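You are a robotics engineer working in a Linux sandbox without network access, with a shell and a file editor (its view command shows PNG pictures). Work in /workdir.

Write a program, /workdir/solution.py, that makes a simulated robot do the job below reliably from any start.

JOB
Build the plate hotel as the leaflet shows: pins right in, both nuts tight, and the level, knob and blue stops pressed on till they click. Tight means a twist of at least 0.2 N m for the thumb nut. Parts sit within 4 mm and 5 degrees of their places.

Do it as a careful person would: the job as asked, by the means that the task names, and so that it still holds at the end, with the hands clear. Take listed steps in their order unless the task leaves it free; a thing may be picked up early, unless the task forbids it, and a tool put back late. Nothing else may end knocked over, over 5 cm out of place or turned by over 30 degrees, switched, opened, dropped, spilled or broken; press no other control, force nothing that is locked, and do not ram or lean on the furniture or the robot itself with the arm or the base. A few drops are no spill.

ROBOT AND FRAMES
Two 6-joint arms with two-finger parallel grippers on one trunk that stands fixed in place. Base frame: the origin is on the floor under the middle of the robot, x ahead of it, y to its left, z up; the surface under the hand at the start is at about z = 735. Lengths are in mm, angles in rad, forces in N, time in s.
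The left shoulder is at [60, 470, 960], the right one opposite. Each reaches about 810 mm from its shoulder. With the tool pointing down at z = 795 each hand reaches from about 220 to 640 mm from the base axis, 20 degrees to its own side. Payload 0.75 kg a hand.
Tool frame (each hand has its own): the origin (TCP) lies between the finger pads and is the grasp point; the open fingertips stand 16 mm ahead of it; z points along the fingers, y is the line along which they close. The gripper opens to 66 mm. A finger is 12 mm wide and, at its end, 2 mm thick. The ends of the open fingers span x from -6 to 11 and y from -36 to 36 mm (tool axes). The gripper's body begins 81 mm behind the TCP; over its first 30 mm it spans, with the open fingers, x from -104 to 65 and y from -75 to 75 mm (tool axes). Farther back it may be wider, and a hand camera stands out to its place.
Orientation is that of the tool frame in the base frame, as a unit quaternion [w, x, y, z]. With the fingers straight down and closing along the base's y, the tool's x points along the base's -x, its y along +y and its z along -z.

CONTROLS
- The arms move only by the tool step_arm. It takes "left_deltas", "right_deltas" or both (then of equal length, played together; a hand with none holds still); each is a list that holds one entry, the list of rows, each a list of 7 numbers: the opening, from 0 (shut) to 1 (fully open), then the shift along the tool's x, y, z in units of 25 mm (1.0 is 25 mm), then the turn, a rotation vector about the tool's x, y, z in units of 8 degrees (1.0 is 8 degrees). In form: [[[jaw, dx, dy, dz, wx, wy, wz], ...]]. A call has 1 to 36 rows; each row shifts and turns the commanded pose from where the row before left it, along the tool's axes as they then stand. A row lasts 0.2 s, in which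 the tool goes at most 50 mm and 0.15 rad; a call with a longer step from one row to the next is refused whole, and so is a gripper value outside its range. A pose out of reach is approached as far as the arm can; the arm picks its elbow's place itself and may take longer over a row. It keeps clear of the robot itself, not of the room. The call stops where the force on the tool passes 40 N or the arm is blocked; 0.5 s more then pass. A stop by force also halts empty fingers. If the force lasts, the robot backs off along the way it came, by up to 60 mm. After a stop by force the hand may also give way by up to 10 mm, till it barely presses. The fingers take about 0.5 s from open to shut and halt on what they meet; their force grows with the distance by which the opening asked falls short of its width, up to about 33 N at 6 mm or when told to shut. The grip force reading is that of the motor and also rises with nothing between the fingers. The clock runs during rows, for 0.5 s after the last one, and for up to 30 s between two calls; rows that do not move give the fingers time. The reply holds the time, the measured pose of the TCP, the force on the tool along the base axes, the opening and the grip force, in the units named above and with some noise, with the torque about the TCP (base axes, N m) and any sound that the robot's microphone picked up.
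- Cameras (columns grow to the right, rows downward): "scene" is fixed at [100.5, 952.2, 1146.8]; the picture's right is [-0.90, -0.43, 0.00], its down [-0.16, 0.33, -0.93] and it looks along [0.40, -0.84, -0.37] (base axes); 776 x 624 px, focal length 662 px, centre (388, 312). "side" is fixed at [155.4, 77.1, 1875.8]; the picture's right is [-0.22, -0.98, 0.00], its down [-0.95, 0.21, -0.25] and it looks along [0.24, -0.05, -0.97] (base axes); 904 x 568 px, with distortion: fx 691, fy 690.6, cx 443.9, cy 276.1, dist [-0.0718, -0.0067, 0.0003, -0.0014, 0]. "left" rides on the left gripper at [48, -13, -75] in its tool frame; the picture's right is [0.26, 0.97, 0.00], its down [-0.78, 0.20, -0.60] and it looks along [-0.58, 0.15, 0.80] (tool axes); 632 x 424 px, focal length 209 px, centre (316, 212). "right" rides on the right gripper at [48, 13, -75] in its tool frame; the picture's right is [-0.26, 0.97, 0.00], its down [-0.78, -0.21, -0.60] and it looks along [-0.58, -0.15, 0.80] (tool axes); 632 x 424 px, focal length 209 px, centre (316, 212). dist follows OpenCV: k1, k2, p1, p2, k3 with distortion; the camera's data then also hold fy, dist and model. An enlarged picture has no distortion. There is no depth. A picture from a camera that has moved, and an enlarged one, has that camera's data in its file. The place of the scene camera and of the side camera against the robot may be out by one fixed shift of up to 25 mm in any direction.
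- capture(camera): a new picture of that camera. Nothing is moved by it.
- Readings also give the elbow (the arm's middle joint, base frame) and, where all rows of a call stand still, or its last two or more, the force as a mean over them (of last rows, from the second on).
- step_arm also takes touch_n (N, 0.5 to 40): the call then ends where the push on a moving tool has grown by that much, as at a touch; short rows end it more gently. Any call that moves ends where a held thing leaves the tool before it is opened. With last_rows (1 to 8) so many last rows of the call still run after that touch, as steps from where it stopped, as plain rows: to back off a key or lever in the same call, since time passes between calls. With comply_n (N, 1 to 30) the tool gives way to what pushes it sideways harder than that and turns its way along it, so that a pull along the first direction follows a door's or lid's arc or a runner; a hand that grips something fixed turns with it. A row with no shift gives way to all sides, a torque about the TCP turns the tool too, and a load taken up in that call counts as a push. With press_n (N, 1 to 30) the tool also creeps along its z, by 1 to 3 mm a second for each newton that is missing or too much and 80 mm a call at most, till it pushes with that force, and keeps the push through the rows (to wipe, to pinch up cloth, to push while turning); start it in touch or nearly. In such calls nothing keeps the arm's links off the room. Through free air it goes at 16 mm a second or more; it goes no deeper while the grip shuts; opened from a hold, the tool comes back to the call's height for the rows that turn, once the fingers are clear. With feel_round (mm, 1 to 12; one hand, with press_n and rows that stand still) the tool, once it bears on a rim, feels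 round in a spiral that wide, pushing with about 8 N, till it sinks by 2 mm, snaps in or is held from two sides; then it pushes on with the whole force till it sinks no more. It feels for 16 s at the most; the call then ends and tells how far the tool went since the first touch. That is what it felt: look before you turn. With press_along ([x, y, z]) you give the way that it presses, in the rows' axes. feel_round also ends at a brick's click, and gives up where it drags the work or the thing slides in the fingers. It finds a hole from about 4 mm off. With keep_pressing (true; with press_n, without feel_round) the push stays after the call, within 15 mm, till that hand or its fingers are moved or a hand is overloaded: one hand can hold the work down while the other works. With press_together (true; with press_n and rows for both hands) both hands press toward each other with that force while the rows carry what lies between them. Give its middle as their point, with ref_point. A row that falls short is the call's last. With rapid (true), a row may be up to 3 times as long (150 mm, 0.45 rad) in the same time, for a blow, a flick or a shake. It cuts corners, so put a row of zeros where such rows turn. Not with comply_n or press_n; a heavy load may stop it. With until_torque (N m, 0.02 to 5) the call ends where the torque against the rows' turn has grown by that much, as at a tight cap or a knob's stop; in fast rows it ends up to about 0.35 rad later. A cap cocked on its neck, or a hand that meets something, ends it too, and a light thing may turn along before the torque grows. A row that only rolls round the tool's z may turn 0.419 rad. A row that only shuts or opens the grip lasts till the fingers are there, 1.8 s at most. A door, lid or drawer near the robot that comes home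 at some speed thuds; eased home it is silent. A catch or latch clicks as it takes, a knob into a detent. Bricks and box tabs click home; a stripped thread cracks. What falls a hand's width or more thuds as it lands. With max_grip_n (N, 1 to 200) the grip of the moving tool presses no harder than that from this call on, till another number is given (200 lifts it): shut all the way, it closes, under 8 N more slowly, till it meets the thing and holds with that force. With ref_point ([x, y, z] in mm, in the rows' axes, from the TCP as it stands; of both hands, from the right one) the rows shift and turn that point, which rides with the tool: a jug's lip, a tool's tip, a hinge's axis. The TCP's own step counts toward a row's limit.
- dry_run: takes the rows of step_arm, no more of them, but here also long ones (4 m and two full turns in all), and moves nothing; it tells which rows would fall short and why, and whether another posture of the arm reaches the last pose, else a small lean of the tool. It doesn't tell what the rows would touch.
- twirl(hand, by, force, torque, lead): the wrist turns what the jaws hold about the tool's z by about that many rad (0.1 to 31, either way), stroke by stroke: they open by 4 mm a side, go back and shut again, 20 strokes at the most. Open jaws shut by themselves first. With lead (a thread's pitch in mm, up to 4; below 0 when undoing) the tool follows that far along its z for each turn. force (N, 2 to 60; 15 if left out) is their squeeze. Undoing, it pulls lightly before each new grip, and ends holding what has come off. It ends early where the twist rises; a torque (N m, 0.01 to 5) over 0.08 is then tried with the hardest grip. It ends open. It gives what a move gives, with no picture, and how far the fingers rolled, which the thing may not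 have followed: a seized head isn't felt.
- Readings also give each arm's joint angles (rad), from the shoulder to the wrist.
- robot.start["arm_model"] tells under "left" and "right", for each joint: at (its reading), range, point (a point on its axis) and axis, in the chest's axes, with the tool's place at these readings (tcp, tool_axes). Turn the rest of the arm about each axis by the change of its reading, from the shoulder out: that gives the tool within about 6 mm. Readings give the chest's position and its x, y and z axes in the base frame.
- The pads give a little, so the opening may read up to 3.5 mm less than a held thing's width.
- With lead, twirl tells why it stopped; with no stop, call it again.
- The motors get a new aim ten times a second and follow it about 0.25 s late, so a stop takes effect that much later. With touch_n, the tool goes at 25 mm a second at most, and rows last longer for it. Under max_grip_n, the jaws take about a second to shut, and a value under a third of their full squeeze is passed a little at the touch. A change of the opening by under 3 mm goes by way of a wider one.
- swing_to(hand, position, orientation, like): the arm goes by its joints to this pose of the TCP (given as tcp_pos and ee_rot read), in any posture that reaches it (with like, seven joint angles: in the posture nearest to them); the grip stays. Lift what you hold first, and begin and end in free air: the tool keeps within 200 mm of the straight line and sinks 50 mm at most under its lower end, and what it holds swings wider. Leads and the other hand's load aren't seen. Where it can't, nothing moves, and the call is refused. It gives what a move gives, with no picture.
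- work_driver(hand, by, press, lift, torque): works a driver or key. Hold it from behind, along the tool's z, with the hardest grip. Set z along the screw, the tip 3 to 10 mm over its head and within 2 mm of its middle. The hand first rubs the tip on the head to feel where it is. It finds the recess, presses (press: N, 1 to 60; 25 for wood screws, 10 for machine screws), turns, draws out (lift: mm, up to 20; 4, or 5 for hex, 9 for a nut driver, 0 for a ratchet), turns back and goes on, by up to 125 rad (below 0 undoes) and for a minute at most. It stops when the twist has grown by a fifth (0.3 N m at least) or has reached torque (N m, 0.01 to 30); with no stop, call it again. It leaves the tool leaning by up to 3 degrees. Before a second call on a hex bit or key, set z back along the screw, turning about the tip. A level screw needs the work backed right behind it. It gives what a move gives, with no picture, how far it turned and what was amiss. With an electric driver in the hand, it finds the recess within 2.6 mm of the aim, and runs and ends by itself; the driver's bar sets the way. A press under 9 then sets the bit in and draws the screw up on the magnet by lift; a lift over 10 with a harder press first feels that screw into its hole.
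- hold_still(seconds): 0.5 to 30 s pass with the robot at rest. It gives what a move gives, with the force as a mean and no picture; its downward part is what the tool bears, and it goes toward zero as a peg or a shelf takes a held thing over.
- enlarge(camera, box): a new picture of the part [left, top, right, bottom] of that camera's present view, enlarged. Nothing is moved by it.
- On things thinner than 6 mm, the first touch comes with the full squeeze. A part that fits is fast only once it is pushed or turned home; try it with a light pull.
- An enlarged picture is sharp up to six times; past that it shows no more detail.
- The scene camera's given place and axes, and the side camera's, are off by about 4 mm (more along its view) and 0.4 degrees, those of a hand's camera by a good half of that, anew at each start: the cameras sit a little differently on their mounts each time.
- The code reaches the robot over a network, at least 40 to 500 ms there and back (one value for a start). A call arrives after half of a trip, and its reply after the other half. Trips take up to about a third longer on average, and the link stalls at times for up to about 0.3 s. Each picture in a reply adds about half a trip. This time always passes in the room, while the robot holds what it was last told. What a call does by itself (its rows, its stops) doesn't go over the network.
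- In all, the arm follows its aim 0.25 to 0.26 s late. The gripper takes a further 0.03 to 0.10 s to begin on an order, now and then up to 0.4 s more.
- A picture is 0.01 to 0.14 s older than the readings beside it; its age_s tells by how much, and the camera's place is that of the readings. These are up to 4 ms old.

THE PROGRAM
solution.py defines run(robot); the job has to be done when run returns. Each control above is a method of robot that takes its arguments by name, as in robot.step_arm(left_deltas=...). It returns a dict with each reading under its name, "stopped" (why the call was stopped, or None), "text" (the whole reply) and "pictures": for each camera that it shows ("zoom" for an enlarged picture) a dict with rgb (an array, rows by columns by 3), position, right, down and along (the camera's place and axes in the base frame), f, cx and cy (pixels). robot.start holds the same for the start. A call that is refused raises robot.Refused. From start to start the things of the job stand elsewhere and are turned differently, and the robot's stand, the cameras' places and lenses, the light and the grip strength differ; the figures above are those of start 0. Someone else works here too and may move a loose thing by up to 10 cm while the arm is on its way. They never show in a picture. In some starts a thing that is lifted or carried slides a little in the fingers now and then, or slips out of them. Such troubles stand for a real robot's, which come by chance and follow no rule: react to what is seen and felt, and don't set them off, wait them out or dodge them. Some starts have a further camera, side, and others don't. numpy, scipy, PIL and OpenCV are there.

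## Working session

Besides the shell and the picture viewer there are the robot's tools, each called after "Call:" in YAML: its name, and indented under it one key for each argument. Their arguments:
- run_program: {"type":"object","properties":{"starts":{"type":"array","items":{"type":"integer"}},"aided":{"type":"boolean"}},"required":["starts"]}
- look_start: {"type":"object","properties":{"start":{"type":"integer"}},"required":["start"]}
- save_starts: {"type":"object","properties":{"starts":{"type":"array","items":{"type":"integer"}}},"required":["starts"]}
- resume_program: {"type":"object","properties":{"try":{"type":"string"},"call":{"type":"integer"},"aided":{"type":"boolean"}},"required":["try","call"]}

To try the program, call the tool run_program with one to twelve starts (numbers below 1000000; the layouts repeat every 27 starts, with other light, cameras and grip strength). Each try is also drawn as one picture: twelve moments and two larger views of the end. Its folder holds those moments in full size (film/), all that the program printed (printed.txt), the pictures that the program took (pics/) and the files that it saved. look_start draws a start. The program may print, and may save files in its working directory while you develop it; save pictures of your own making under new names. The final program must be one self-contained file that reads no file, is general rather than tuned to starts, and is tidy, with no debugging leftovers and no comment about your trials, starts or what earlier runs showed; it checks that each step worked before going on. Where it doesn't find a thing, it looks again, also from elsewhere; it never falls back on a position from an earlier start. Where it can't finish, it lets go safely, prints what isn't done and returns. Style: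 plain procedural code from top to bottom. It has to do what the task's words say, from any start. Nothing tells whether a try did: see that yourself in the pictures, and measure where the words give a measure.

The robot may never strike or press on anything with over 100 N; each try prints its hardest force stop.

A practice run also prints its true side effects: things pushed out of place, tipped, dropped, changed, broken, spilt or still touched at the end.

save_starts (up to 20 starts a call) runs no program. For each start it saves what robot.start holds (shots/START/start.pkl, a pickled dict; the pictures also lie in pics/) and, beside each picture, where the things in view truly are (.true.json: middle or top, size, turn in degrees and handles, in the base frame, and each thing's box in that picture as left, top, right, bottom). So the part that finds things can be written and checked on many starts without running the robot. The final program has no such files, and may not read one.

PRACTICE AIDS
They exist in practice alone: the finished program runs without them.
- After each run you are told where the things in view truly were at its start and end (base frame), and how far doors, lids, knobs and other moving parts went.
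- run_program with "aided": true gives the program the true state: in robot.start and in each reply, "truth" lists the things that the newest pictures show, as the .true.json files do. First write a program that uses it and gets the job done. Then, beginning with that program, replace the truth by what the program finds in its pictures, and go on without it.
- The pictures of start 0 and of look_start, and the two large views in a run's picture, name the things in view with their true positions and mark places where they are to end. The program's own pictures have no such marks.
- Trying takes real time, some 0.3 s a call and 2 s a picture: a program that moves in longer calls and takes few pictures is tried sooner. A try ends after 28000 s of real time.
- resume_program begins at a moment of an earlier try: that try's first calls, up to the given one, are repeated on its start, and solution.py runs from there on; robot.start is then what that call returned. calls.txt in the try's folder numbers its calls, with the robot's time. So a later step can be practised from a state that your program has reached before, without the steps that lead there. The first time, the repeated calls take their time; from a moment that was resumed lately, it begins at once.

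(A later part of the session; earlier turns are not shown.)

```bash
cd /workdir; wc -l src/*.py dev/*.py; ls runs | tail -5; df -h /workdir | tail -1
```

```text
    88 src/a_base.py
   133 src/b_shape.py
   113 src/c_parts.py
   157 src/d_fit.py
   114 src/e_track.py
   170 src/f_arm.py
   152 src/g_plan.py
   125 src/h_look.py
   203 src/i_find.py
   179 src/j_grip.py
   308 src/k_work.py
    76 src/l_nut.py
    78 src/z_run.py
     6 dev/build.py
    49 dev/dims.py
    51 dev/dims2.py
    11 dev/draw.py
    24 dev/errfit.py
    38 dev/geo1.py
    37 dev/geo2.py
    27 dev/geo3.py
   107 dev/harness.py
    65 dev/kin0.py
    17 dev/lag.py
     6 dev/load.py
    71 dev/models0.py
    11 dev/mont.py
    22 dev/ortho.py
    11 dev/ov.py
    16 dev/plot.py
     8 dev/sub.py
    18 dev/t_col.py
    34 dev/t_find.py
    53 dev/t_plan.py
    19 dev/top.py
    15 dev/x_survey.py
  2612 total
023_start3
024_start3
025_start3
026_start3
027_start3
/dev/vda        252G  2.2G   79G   3% /
```

```bash
cd /workdir; cat src/a_base.py src/b_shape.py src/c_parts.py
```

```text
"""Builds the plate hotel.

The hand cameras fit edge models of the parts to their pictures. Every grip and
every fit is planned against a model of the room, steered by those pictures and
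checked before the next one begins. Lengths are in mm, angles in rad.
"""
import functools
import itertools
from types import SimpleNamespace as Record

import cv2
import numpy as np
from numpy import cos, pi, radians, sin
from numpy.linalg import inv, norm
from scipy.spatial import ConvexHull
from scipy.spatial.transform import Rotation

cv2.setNumThreads(1)
EX, EY, EZ = np.eye(3)


# ---------------------------------------------------------------- poses

def rot_x(a):
    return np.array([[1, 0, 0], [0, cos(a), -sin(a)], [0, sin(a), cos(a)]])


def rot_y(a):
    return np.array([[cos(a), 0, sin(a)], [0, 1, 0], [-sin(a), 0, cos(a)]])


def rot_z(a):
    return np.array([[cos(a), -sin(a), 0], [sin(a), cos(a), 0], [0, 0, 1]])


def turn(vector):
    return cv2.Rodrigues(np.array(vector, float))[0]


def turn_vector(R):
    return Rotation.from_matrix(R[:3, :3]).as_rotvec()


def pose(R=np.eye(3), p=(0, 0, 0)):
    T = np.eye(4)
    T[:3, :3] = R
    T[:3, 3] = p
    return T


def shift(x, y=None, z=None):
    return pose(p=x if y is None else (x, y, z))


def twist_pose(d):
    return pose(turn(d[3:]), d[:3])


def screw_pose(d):
    """The pose that a steady motion by the twist d ends in."""
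    return np.linalg.matrix_power(twist_pose(d / 64), 64)


def twist_of(T):
    return np.r_[T[:3, 3], turn_vector(T)]


def apply(T, points):
    return np.asarray(points, float) @ T[:3, :3].T + T[:3, 3]


def blend(A, B, t):
    return pose(A[:3, :3] @ turn(t * turn_vector(A[:3, :3].T @ B[:3, :3])),
                A[:3, 3] + t * (B[:3, 3] - A[:3, 3]))


def unit(v):
    return v / np.maximum(norm(v, axis=-1, keepdims=True), 1e-12)


def wrap(a):
    return (a + pi) % (2 * pi) - pi


def yaw_of(T):
    return np.arctan2(T[1, 0], T[0, 0])


# ---------------------------------------------------------------- shapes
# A shape is a set of convex solids. Its edge samples are rows of
# [point, tangent, normal of one face, normal of the other, solid, smooth].

def axis_frame(axis):
    """Maps (u, v, along) to x, y, z for a solid drawn out along x, y or z."""
    return {"x": np.array([EY, EZ, EX]), "y": np.array([EX, EZ, EY]), "z": np.eye(3)}[axis]


def hull(corners, step=2.5):
    """The convex solid with these corners."""
    corners = np.array(corners, float)
    skin = ConvexHull(corners)
    planes, rows = skin.equations * [1, 1, 1, -1], []
    for i, k in itertools.product(range(len(planes)), range(3)):
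        j = skin.neighbors[i, k]
        n1, n2 = planes[i, :3], planes[j, :3]
        if i < j and n1 @ n2 < 0.9999:
            a, b = corners[np.delete(skin.simplices[i], k)]
            count = int(round(norm(b - a) / step - 0.3))
            rows += [np.r_[a + (b - a) * (m + 0.5) / count, unit(b - a), n1, n2, 0, n1 @ n2 > 0.9]
                     for m in range(count)]
    return Record(planes=np.unique(planes.round(5), axis=0), samples=np.array(rows).reshape(-1, 14),
                  cones=[], corners=corners)


def prism(axis, outline, lo, hi, step=2.5):
    """A convex outline drawn out from lo to hi along the axis."""
    return hull(np.array([(*p, h) for p in outline for h in (lo, hi)]) @ axis_frame(axis), step)


def box(x0, x1, y0, y1, z0, z1, step=2.5):
    x0, x1, y0, y1 = min(x0, x1), max(x0, x1), min(y0, y1), max(y0, y1)
    return prism("z", [(x0, y0), (x1, y0), (x1, y1), (x0, y1)], z0, z1, step)


def circle_samples(F, centre, r, h, n1, n2, smooth, step=1.5):
    a = np.linspace(0, 2 * pi, max(12, int(2 * pi * r / step)), endpoint=False)
    out = np.c_[cos(a), sin(a), 0 * a]
    return np.c_[(out * r + [*centre, h]) @ F, np.c_[-sin(a), cos(a), 0 * a] @ F,
                 (out * n1[0] + EZ * n1[1]) @ F, (out * n2[0] + EZ * n2[1]) @ F,
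                 0 * a, smooth + 0 * a]


def lathe(axis, centre, profile):
    """A convex round solid; the profile lists (radius, height) from bottom to top."""
    F, P = axis_frame(axis), np.array(profile, float)
    side = np.diff(P, axis=0)
    normals = np.vstack([[0, -1], unit(np.c_[side[:, 1], -side[:, 0]]), [0, 1]])
    samples = [circle_samples(F, centre, *P[i], normals[i], normals[i + 1],
                              normals[i] @ normals[i + 1] > 0.6) for i in range(len(P))]
    a = np.arange(8) * pi / 4
    ring = np.c_[cos(a), sin(a)] * P[:, 0].max() + centre
    solid = prism(axis, ring, P[0, 1], P[-1, 1], step=1e3)
    solid.samples = np.vstack(samples)
    solid.cones = [(F, np.array([*centre, 0.0]), P[i], P[i + 1], normals[i + 1])
                   for i in range(len(side)) if norm(side[i]) > 2]
    return solid


def rounded(r, lo, hi, below, above):
    """The profile of a cylinder whose rims are rounded by these radii."""
    arc = radians([15, 45, 75])
    bottom = [(r - below * (1 - sin(a)), lo + below * (1 - cos(a))) for a in [0, *arc[1:2], pi / 2]]
    top = [(r - above * (1 - cos(a)), hi - above * (1 - sin(a))) for a in [0, *arc[1:2], pi / 2]]
    return (bottom if below else [(r, lo)]) + (top if above else [(r, hi)])


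def hole(axis, centre, r, h, facing):
    """The rim of a hole in a face that looks along (+1) or against (-1) the axis."""
    samples = circle_samples(axis_frame(axis), centre, r, h, (0, facing), (0, facing), 0)
    return Record(planes=None, samples=samples, cones=[])


def make_shape(items):
    solids = [s for s in items if s.planes is not None]
    samples, cones = [], []
    for i, item in enumerate(solids + [s for s in items if s.planes is None]):
        samples.append(item.samples + np.eye(14)[12] * i)
        cones += [(i, *c) for c in item.cones]
    shape = Record(planes=np.vstack([s.planes for s in solids]), cones=cones,
                   first=np.cumsum([0] + [len(s.planes) for s in solids[:-1]]),
                   corners=[s.corners for s in solids])
    shape.lo, shape.hi = np.vstack(shape.corners).min(0), np.vstack(shape.corners).max(0)
    S = np.vstack(samples)
    point, n1, n2 = S[:, :3], S[:, 6:9], S[:, 9:12]
    past1, past2 = [depth_outside(shape, point + 0.4 * (a - b)) < 0 for a, b in ((n1, n2), (n2, n1))]
    outside = depth_outside(shape, point + 0.4 * (n1 + n2)) > 0
    seam = ((n1 * n2).sum(1) < 0.6) & outside & (past1 != past2)
    shape.all_samples = S
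    shape.kept = (outside | (past1 != past2)) & ~seam
    shape.samples = S[shape.kept]
    return shape


def depth_outside(shape, points):
    """About how far the points lie outside the shape (negative inside)."""
    height = points @ shape.planes[:, :3].T - shape.planes[:, 3]
    return np.maximum.reduceat(height, shape.first, axis=1).min(1)


def sight_blocked(shape, eye, points, grow=-0.2):
    """For each point and solid, whether the solid stands between the eye and the point."""
    N = shape.planes[:, :3].astype(np.float32)
    room = (shape.planes[:, 3] + grow - N @ eye).astype(np.float32)
    rate = (points - eye).astype(np.float32) @ N.T
    t = room / np.where(np.abs(rate) < 1e-6, 1e-6, rate)
    enter = np.maximum.reduceat(np.where(rate <= -1e-6, t, 0), shape.first, axis=1)
    leave = np.minimum.reduceat(np.where(rate > -1e-6, t, 1), shape.first, axis=1)
    return enter < np.minimum(leave, 1)


def facing_edges(shape, eye):
    """The edge samples that face the eye (shape frame); the last column marks outlines."""
    S = shape.samples
    view = unit(eye - S[:, :3])
    f1, f2 = (S[:, 6:9] * view).sum(1), (S[:, 9:12] * view).sum(1)
    outline = np.minimum(f1, f2) < 0
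    keep = (np.maximum(f1, f2) > 0.02) & (outline | (S[:, 13] == 0))
    rows = [np.c_[S[:, :13], outline][keep]]
    for i, F, centre, a, b, n in shape.cones:
        e = F @ eye - centre
        c = (n @ a - n[1] * e[2]) / max(n[0] * np.hypot(e[0], e[1]), 1e-9)
        if abs(c) < 1:
            count = int(norm(b - a) / 1.5)
            along = a + (b - a) * (np.arange(count)[:, None] + 0.5) / count
            for angle in np.arctan2(e[1], e[0]) + np.arccos(c) * np.array([1, -1]):
                B = np.array([[cos(angle), sin(angle), 0], EZ])
                rest = np.r_[unit(b - a) @ B @ F, n @ B @ F, n @ B @ F, i, 1]
                rows.append(np.c_[(along @ B + centre) @ F, np.tile(rest, (count, 1))])
    return np.vstack(rows)


# ---------------------------------------------------------------- the kit and the robot's body

TABLE = 735.0
BOTH = (-1, 1)
PAD = np.array([2.8, 0, 11.0])


def peg(centre, r, lo, hi, axis="z"):
    return lathe(axis, centre, [(r, lo), (r, hi - 1.8), (r - 1, hi)])


def foot_solids():
    solids = [box(-165, 165, -100, 100, 0, 14, 4), lathe("z", (-135.3, -59.8), [(16.7, 14), (16.7, 20)]),
              hole("z", (-135.3, -59.8), 13.4, 20, 1)]
    end_wall = (31.3, 14), (31.3, 54), (27.2, 54), (25.5, 51), (25.5, 14)
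    long_wall = (14, 14), (14, 54), (9.3, 54), (7.6, 51), (7.6, 14)
    for x, s in itertools.product((-60, 60), BOTH):
        solids += [prism("y", [(x + s * a, z) for a, z in end_wall], 61.8, 89.8),
                   prism("x", [(75.8 + s * a, z) for a, z in long_wall], x - 25.5, x + 25.5),
                   hole("y", (x, 34), 3.5, 75.8 + s * 14, s)]
    for s in BOTH:
        solids.append(box(138 + s * 18, 138 + s * 15.4, -74.8, -44.8, 14, 30))
        solids += [box(138 + s * 15.4, 138 + s * 2.9, -59.8 + t * 15, -59.8 + t * 12.4, 14, 30) for t in BOTH]
    return solids


def upright_solids():
    solids = [box(-25, 25, -6.9, 6.9, 0, 75.7), box(-9, 9, -6.9, 6.9, 115.8, 146.2),
              box(-9, 9, -6.9, 6.9, 172.3, 185.2), peg((0, 0), 2.9, 185.2, 208)]
    for s in BOTH:
        solids += [box(s * 9, s * 25, -6.9, 6.9, 75.7, 185.2), hole("y", (0, 20), 3.4, s * 6.9, s)]
    for top in (71.7, 142):
        solids.append(box(-19.7, 19.7, -16.4, -13.6, top - 20.3, top))
        solids += [box(s * 16.7, s * 19.7, -13.6, -6.9, top - 20.3, top) for s in BOTH]
    return solids


def nest_solids():
    solids = [box(-15, 15, -85.5, 85.5, 21.8, 29.8), box(-24, 24, -85.5, -81.7, 0, 21.8),
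              box(-15, 15, 80.3, 85.5, 0, 21.8), peg((0, -74.6), 2.9, 29.8, 40)]
    for s, (outer, inner) in itertools.product(BOTH, ((-63.2, -44), (73.6, 54.4))):
        solids += [box(s * 15, s * 47, outer, inner, 24.7, 29.4), box(s * 44.6, s * 47, outer, inner, 29.4, 37.1),
                   box(s * 28, s * 44.6, outer, outer - 2.4 * np.sign(outer), 29.4, 37.1)]
    return solids


def bar_solids():
    return [box(-85, 85, -13, 13, 0, 10), peg((0, 0), 4, 10, 22)] + [hole("z", (x, 0), 4, 10, 1) for x in (-60, 60)]


def pin_solids():
    a = np.arange(6) * pi / 3
    return [prism("y", np.c_[cos(a), sin(a)] * 9.2, -30, 0, 1.5), peg((0, 0), 2.9, 0, 29, "y")]


def post_solids():
    return ([box(-15, 15, -12, 12, 0, 40, 1.5)] + [box(-26.3, 26.3, s * 3.8, s * 6.2, 40, 58, 1.5) for s in BOTH]
            + [box(s * 25, s * 26.3, -3.8, 3.8, 40, 58, 1.5) for s in BOTH])


def finger_solids(s):
    """One finger, in the tool frame, with the gripper shut."""
    def section(z, back, front, outer):
        return [(x, s * y, z) for x in (back, front) for y in (0.095 * (16 - z), outer)]
    knee = section(-39.5, -21.2, 19.2, 25.5)
    return [hull(section(15.7, -1.7, 7.8, 2.0) + knee, 1.0),
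            hull(knee + section(-47, -25, 26.5, 27) + section(-53, -26, 26, 27) + section(-59, -21.5, 21.4, 27), 3.0),
            box(-18.9, 18.9, s * 7.7, s * 26.1, -78, -59, 1.0)]


def hand_solids():
    bracket = (-116, -106), (-104, -84), (-60, -100), (-36, -108), (-36, -130), (-72, -132)
    return [box(-31, 31, -76, 76, -95, -74), box(-36, 25, -25, 25, -135, -95), box(30, 68, -27, 27, -90, -64),
            prism("y", bracket, -26, 26), lathe("z", (0, 0), [(40, -235), (40, -130)])]


def make_kind(solids, rest=np.eye(4), symmetry=1, axis=EZ, grips=(), tilts=(0, 60)):
    """rest is the pose on the table; a grip is (point, closing line, width); tilts bound the tool's lean."""
    return Record(shape=make_shape(solids), rest=rest, grips=grips, tilts=radians(tilts),
                  turns=[pose(turn(axis * 2 * pi * k / symmetry)) for k in range(symmetry)])


def round_kind(solids, height, width):
    return make_kind(solids, symmetry=24, grips=[((0, 0, height), EY, width)], tilts=(0, 55))


HOLDER = [box(-30, 30, -14.2, 14.2, -6, -0.6, 1.5), box(-26.8, 26.8, -6.3, 6.3, -0.6, 11.5, 1.5)]
TARGET_IN_HOLDER = make_shape(HOLDER + [box(-23, 23, -2, 2, 11.5, 60, 1.5)])
FINGERS = {s: make_shape(finger_solids(s)) for s in BOTH}
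HAND = make_shape(hand_solids())
LIMB = make_shape([lathe("z", (0, 0), [(44, -30), (44, 310)])])
KINDS = {
    "foot": make_kind(foot_solids()),
    "upright": make_kind(upright_solids(), pose(rot_x(-pi / 2), (0, -92.6, 6.9)),
                         grips=[((0, -2, 100), EX, 50)], tilts=(45, 100)),
    "pin": make_kind(pin_solids(), shift(0, 15, 8), 6, EY, [((0, -18, 1), EX, 18.4)], (0, 50)),
    "bar": make_kind(bar_solids(), symmetry=2, grips=[((x, 0, 8), EY, 26) for x in (-22, 22)]),
    "nut": round_kind([lathe("z", (0, 0), [(7.8, 0), (7.8, 6.8)]), hole("z", (0, 0), 3.1, 18, 1),
                       lathe("z", (0, 0), [(13, 6.8), (13, 17), (12, 18)])], 13, 26),
    "knob": round_kind([lathe("z", (0, 0), [(10.9, 0), (10.9, 12.8)]),
                        lathe("z", (0, 0), [(10.9, 12.8)] + rounded(16, 17.1, 29, 0, 3.5))], 22, 32),
    "nest": make_kind(nest_solids(), grips=[((0, y, 26), EX, 30) for y in (30, 10)]),
    "stop": round_kind([lathe("z", (0, 0), rounded(9, 0, 18, 1, 1.7))], 11.5, 18),
    "post": make_kind(post_solids(), symmetry=2, grips=[((0, 0, 34), EY, 24), ((0, 0, 49), EY, 12.4)]),
    "level": round_kind([lathe("z", (0, 0), rounded(12.6, 0, 18, 1, 1)), hole("z", (0, 0), 4.6, 18, 1)], 15, 25.2),
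    "holder": make_kind(HOLDER),
    "target": make_kind([box(-23, 23, -2, 2, 0, 60, 1.5)], shift(0, 0, 6), 2, grips=[((0, 0, 46), EY, 4)]),
    "leaflet": make_kind([box(-209, 209, 0, 3, 0, 304, 5)], pose(rot_x(radians(-29.5)), (0, 0, 2))),
    "unseen": make_kind([box(170, 900, -800, 800, TABLE, TABLE + 90, 1e3),
                         prism("y", [(620, TABLE), (750, TABLE + 320), (950, TABLE + 320), (950, TABLE)], -800, 800, 1e3)]),
    "stand": make_kind([box(-300, 170, -690, 690, TABLE - 60, TABLE + 100, 1e3)]
                       + [lathe("z", (60, s * 470), [(95, TABLE + 100), (95, TABLE + 260)]) for s in BOTH]),
}
```

```bash
cd /workdir; cat src/d_fit.py src/e_track.py
```

```text
# ---------------------------------------------------------------- fitting shapes to pictures
# Poses here are in the camera's frame: x right, y down, z along the view.

def make_picture(raw):
    rgb = np.asarray(raw["rgb"])[..., :3]
    tone = np.log(cv2.GaussianBlur(rgb.astype(np.float32), (0, 0), 0.7) + 25)
    return Record(rgb=rgb, tone=tone, f=float(raw["f"]), size=np.array(rgb.shape[1::-1]),
                  centre=np.array([raw["cx"], raw["cy"]]) - 0.5,
                  pose=pose(Rotation.from_matrix(np.array([raw["right"], raw["down"], raw["along"]]).T)
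                            .as_matrix(), raw["position"]))


def project(picture, points):
    return points[..., :2] / np.maximum(points[..., 2:], 1e-3) * picture.f + picture.centre


def in_picture(picture, points, margin=4):
    uv = project(picture, points)
    return (points[..., 2] > 20) & (uv > margin).all(-1) & (uv < picture.size - 1 - margin).all(-1)


def read_pixels(image, uv):
    flat = uv.reshape(len(uv), -1, 2).astype(np.float32)
    found = cv2.remap(image, flat, None, cv2.INTER_LINEAR, borderMode=cv2.BORDER_REPLICATE)
    return found.reshape(uv.shape[:-1] + image.shape[2:])


def unhidden(points, blockers):
    """Which camera-frame points no blocker (shape, pose, margin) hides."""
    free = np.ones(len(points), bool)
    for shape, T, margin in blockers:
        back = inv(T)
        eye, local = back[:3, 3], apply(back, points)
        rate = np.where(np.abs(local - eye) < 1e-6, 1e-6, local - eye)
        t = np.sort([(shape.lo - 2 * margin - eye) / rate, (shape.hi + 2 * margin - eye) / rate], axis=0)
        near = free & (np.maximum(t[0].max(1), 0) < np.minimum(t[1].min(1), 1))
        if near.any():
            free[near] = ~sight_blocked(shape, eye, local[near], margin).any(1)
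    return free


def edges_in_view(pictures, bodies, T, blockers, spacing=3.5):
    """The visible edge samples of bodies [(shape, pose in T's frame)].

    Rows of [point, tangent, outline, index of the sharpest picture of it, index of the body].
    """
    rows = []
    for i, (shape, B) in enumerate(bodies):
        eye = inv(T @ B)[:3, 3]
        S = facing_edges(shape, eye)
        X = apply(T @ B, S[:, :3])
        which, scale = np.full(len(S), -1), np.zeros(len(S))
        for k in np.argsort([p.f for p in pictures]):
            seen = in_picture(pictures[k], X)
            which[seen], scale[seen] = k, pictures[k].f / X[seen, 2]
        keep = np.arange(len(S)) * 0.618034 % 1 < 2 * scale / spacing
        if keep.any():
            S, X, which = S[keep], X[keep], which[keep]
            own = sight_blocked(shape, eye, S[:, :3])
            keep = ~(own & (S[:, 12:13] != np.arange(own.shape[1]))).any(1)
            others = [(s, T @ C, -0.2) for j, (s, C) in enumerate(bodies) if j != i]
            keep[keep] = unhidden(X[keep], list(blockers) + others)
            rows.append(np.c_[apply(B, S[:, :3]), S[:, 3:6] @ B[:3, :3].T, S[:, 13], which,
                              np.full(len(S), i)][keep])
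    return np.vstack(rows + [np.zeros((0, 9))])


def edge_geometry(picture, S, T):
    """Pixel, normal and the normal's rate of change with a twist of T, for each sample."""
    X, D = apply(T, S[:, :3]), S[:, 3:6] @ T[:3, :3].T
    tangent = D[:, :2] - X[:, :2] * D[:, 2:] / X[:, 2:]
    usable = norm(tangent, axis=1) > 0.25
    normal = unit(tangent) @ [[0, 1], [-1, 0]]
    slope = np.c_[normal, -(normal * X[:, :2]).sum(1) / X[:, 2]] * picture.f / X[:, 2:] @ T[:3, :3]
    return project(picture, X), normal, np.c_[slope, np.cross(S[:, :3], slope)], usable


def edge_peaks(picture, uv, normal, reach):
    """Where along each normal the picture has an edge, and how distinct it is (0 to 1)."""
    across = np.arange(-reach - 2, reach + 3.0)
    tangent = normal @ [[0, 1], [-1, 0]]
    grid = (uv[:, None, None] + across[None, :, None, None] * normal[:, None, None]
            + np.array([-1.5, 0, 1.5])[None, None, :, None] * tangent[:, None, None])
    tone = read_pixels(picture.tone, grid)
    mean = tone.mean(2)
    step = norm(mean[:, 2:] - mean[:, :-2], axis=2) / 2
    skew = norm(tone[:, 1:-1, 2] - tone[:, 1:-1, 0], axis=2) / 3
    left, mid, right = step[:, :-2], step[:, 1:-1], step[:, 2:]
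    peak = (mid >= left) & (mid > right) & (skew[:, 1:-1] < 0.5 * mid + 0.004)
    offset = across[2:-2] + 0.5 * (left - right) / np.minimum(left - 2 * mid + right, -1e-6) * peak
    strength = np.maximum(mid - 0.015, 0)
    return offset, peak * strength / (strength + 0.06)


def edge_equations(pictures, S, T, width):
    """Soft matches of the samples to picture edges about width pixels off."""
    J, miss, weight = np.zeros((len(S), 6)), np.zeros(len(S)), np.zeros(len(S))
    usable = np.zeros(len(S), bool)
    for k, picture in enumerate(pictures):
        mine = S[:, 7] == k
        if mine.any():
            uv, normal, J[mine], usable[mine] = edge_geometry(picture, S[mine], T)
            offset, strength = edge_peaks(picture, uv, normal, int(2.5 * width + 1))
            belief = strength * np.exp(-0.5 * (offset / width) ** 2)
            total = belief.sum(1)
            miss[mine] = (belief * offset).sum(1) / (total + 1e-9)
            weight[mine] = total / (total + 0.25) * usable[mine]
    return J, miss, weight, usable


def slide_to_fit(picture, shape, T, blockers, spread):
    """T slid to where most of the shape's edges meet the picture's.

    It slides along its own axes, and along the twist by which the covariance spread moves it most.
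    """
    S = edges_in_view([picture], [(shape, np.eye(4))], T, blockers, 2.5)
    S = S[::len(S) // 150 + 1]
    if len(S) < 8:
        return T
    J = edge_geometry(picture, S, T)[2]
    rates, twists = np.linalg.eig(spread @ J.T @ J / len(S))
    loosest = twists[:, rates.real.argmax()].real
    loosest = loosest / np.percentile(np.abs(J @ loosest), 80)
    moves = [shift(axis * d) for axis in np.eye(3) for d in np.arange(-12, 12, 0.6)]
    moves += [screw_pose(loosest * d) for d in np.arange(-45, 45, 1.2)]
    rows = np.vstack([np.c_[apply(M, S[:, :3]), S[:, 3:6] @ M[:3, :3].T, S[:, 6:]] for M in moves])
    return T @ moves[edge_equations([picture], rows, T, 1)[2].reshape(len(moves), -1).sum(1).argmax()]


def fit_pose(pictures, bodies, T, spread, blockers=(), widths=(6, 4, 3, 2, 1.4, 1), prior=None):
    """Moves T so that the bodies' edges meet those in the pictures.

    spread gives the prior's deviations for a twist of T (or its covariance). Returns the
    pose, its covariance, the share of the outline that was matched and the sample count.
    """
    prior = T if prior is None else prior
    spread = np.asarray(spread, float)
    belief = inv(spread if spread.ndim == 2 else np.diag(spread ** 2))
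    result = Record(pose=T, cov=inv(belief), match=0.0, count=0, score=0.0)
    for stage, width in enumerate(widths):
        if stage % 2 == 0:
            S = edges_in_view(pictures, bodies, T, blockers)
            if len(S) < 8:
                return result
        for _ in range(3):
            J, miss, weight, usable = edge_equations(pictures, S, T, width)
            w = weight / (1.5 * max(width, 1)) ** 2
            info = (J.T * w) @ J + belief
            step = np.linalg.solve(info, J.T @ (w * miss) - belief @ twist_of(inv(prior) @ T))
            T = T @ twist_pose(step)
            if np.abs(J @ step).mean() < 0.05 * width:
                break
    outline = usable & (S[:, 6] > 0)
    return Record(pose=T, cov=inv(info), count=int(outline.sum()), score=float(weight.sum()),
                  match=float((weight[outline] > 0.4).mean()) if outline.any() else 0.0)


# ---------------------------------------------------------------- where everything is
# Arms, cameras and things are nodes of a tree; each has a pose in its parent. One Kalman
# filter holds the errors of all these poses, six for a node. An arm's are its joint offsets.

room = Record()


def adjoint(T):
    A = np.kron(np.eye(2), T[:3, :3])
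    A[:3, 3:] = np.cross(T[:3, 3], T[:3, :3].T).T
    return A


def spread_at(frame, spread):
    """The covariance of a twist whose deviations are given in another frame of the same body."""
    A = adjoint(frame) * spread
    return A @ A.T


def add_node(parent, local, spread, **more):
    count = len(room.cov)
    node = Record(slot=slice(count, count + 6), parent=parent, local=local, basis=np.eye(6), offsets=None)
    vars(node).update(more)
    room.cov = np.pad(room.cov, (0, 6))
    room.cov[node.slot, node.slot] = np.diag(np.square(spread))
    room.nodes.append(node)
    return node


def place(node):
    return node.local if node.parent is None else place(node.parent) @ node.local


def rates(node):
    """How the node's twist, in its own frame, depends on the filter's errors."""
    if node is None:
        return np.zeros((6, len(room.cov)))
    J = adjoint(inv(node.local)) @ rates(node.parent)
    J[:, node.slot] += node.basis
    return J


def relative(node, base):
    """The node's pose as seen from base, and the rates of that pose."""
    Z = place(node) if base is None else inv(place(base)) @ place(node)
    return Z, rates(node) - adjoint(inv(Z)) @ rates(base)


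def correct(H, S, change, cov):
    """Takes in that the quantity with rates H and covariance S changed and now has this covariance."""
    gain = room.cov @ H.T @ inv(S)
    errors = gain @ change
    room.cov = room.cov - gain @ (S - cov) @ gain.T
    room.cov = (room.cov + room.cov.T) / 2
    for node in room.nodes:
        if node.offsets is None:
            node.local = node.local @ twist_pose(errors[node.slot])
        else:
            node.offsets = node.offsets + errors[node.slot]
            node.local = tool_pose(node, node.q + node.offsets)


def measure(node, base, Z, noise):
    """Takes in that the node stands at Z in base, give or take the covariance noise."""
    believed, H = relative(node, base)
    S = H @ room.cov @ H.T + noise
    correct(H, S, twist_of(inv(believed) @ Z), np.zeros((6, 6)))


def loosen(node, noise, kept=1.0):
    """Lets the node's own pose stray by the covariance noise; kept is the share that it remembers."""
    room.cov[node.slot] *= kept
    room.cov[:, node.slot] *= kept
    room.cov[node.slot, node.slot] += noise


def hand_over(node, parent):
    """From now on the node rides with this parent."""
    local, H = relative(node, parent)
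    A = np.eye(len(room.cov))
    A[node.slot] = H
    room.cov = A @ room.cov @ A.T
    node.parent, node.local = parent, local


def add_thing(kind, parent, local, spread=(0,) * 6):
    thing = add_node(parent, local, spread, kind=kind, shape=KINDS[kind].shape, built=False, tight=False)
    room.things.append(thing)
    return thing


def body_of(thing):
    return thing.shape, place(thing)


def middle_of(shape):
    return (shape.lo + shape.hi) / 2


def centre_of(thing):
    return apply(place(thing), middle_of(thing.shape))


def upright_frame(thing):
    """The frame at the thing's middle that has the room's axes, in the thing's own frame."""
    return pose(place(thing)[:3, :3].T, middle_of(thing.shape))


def things_of(kind, built=False):
    return [t for t in room.things if t.kind == kind and t.built == built]


def rides_on(thing, node):
    return thing is not None and (thing is node or rides_on(thing.parent, node))
```

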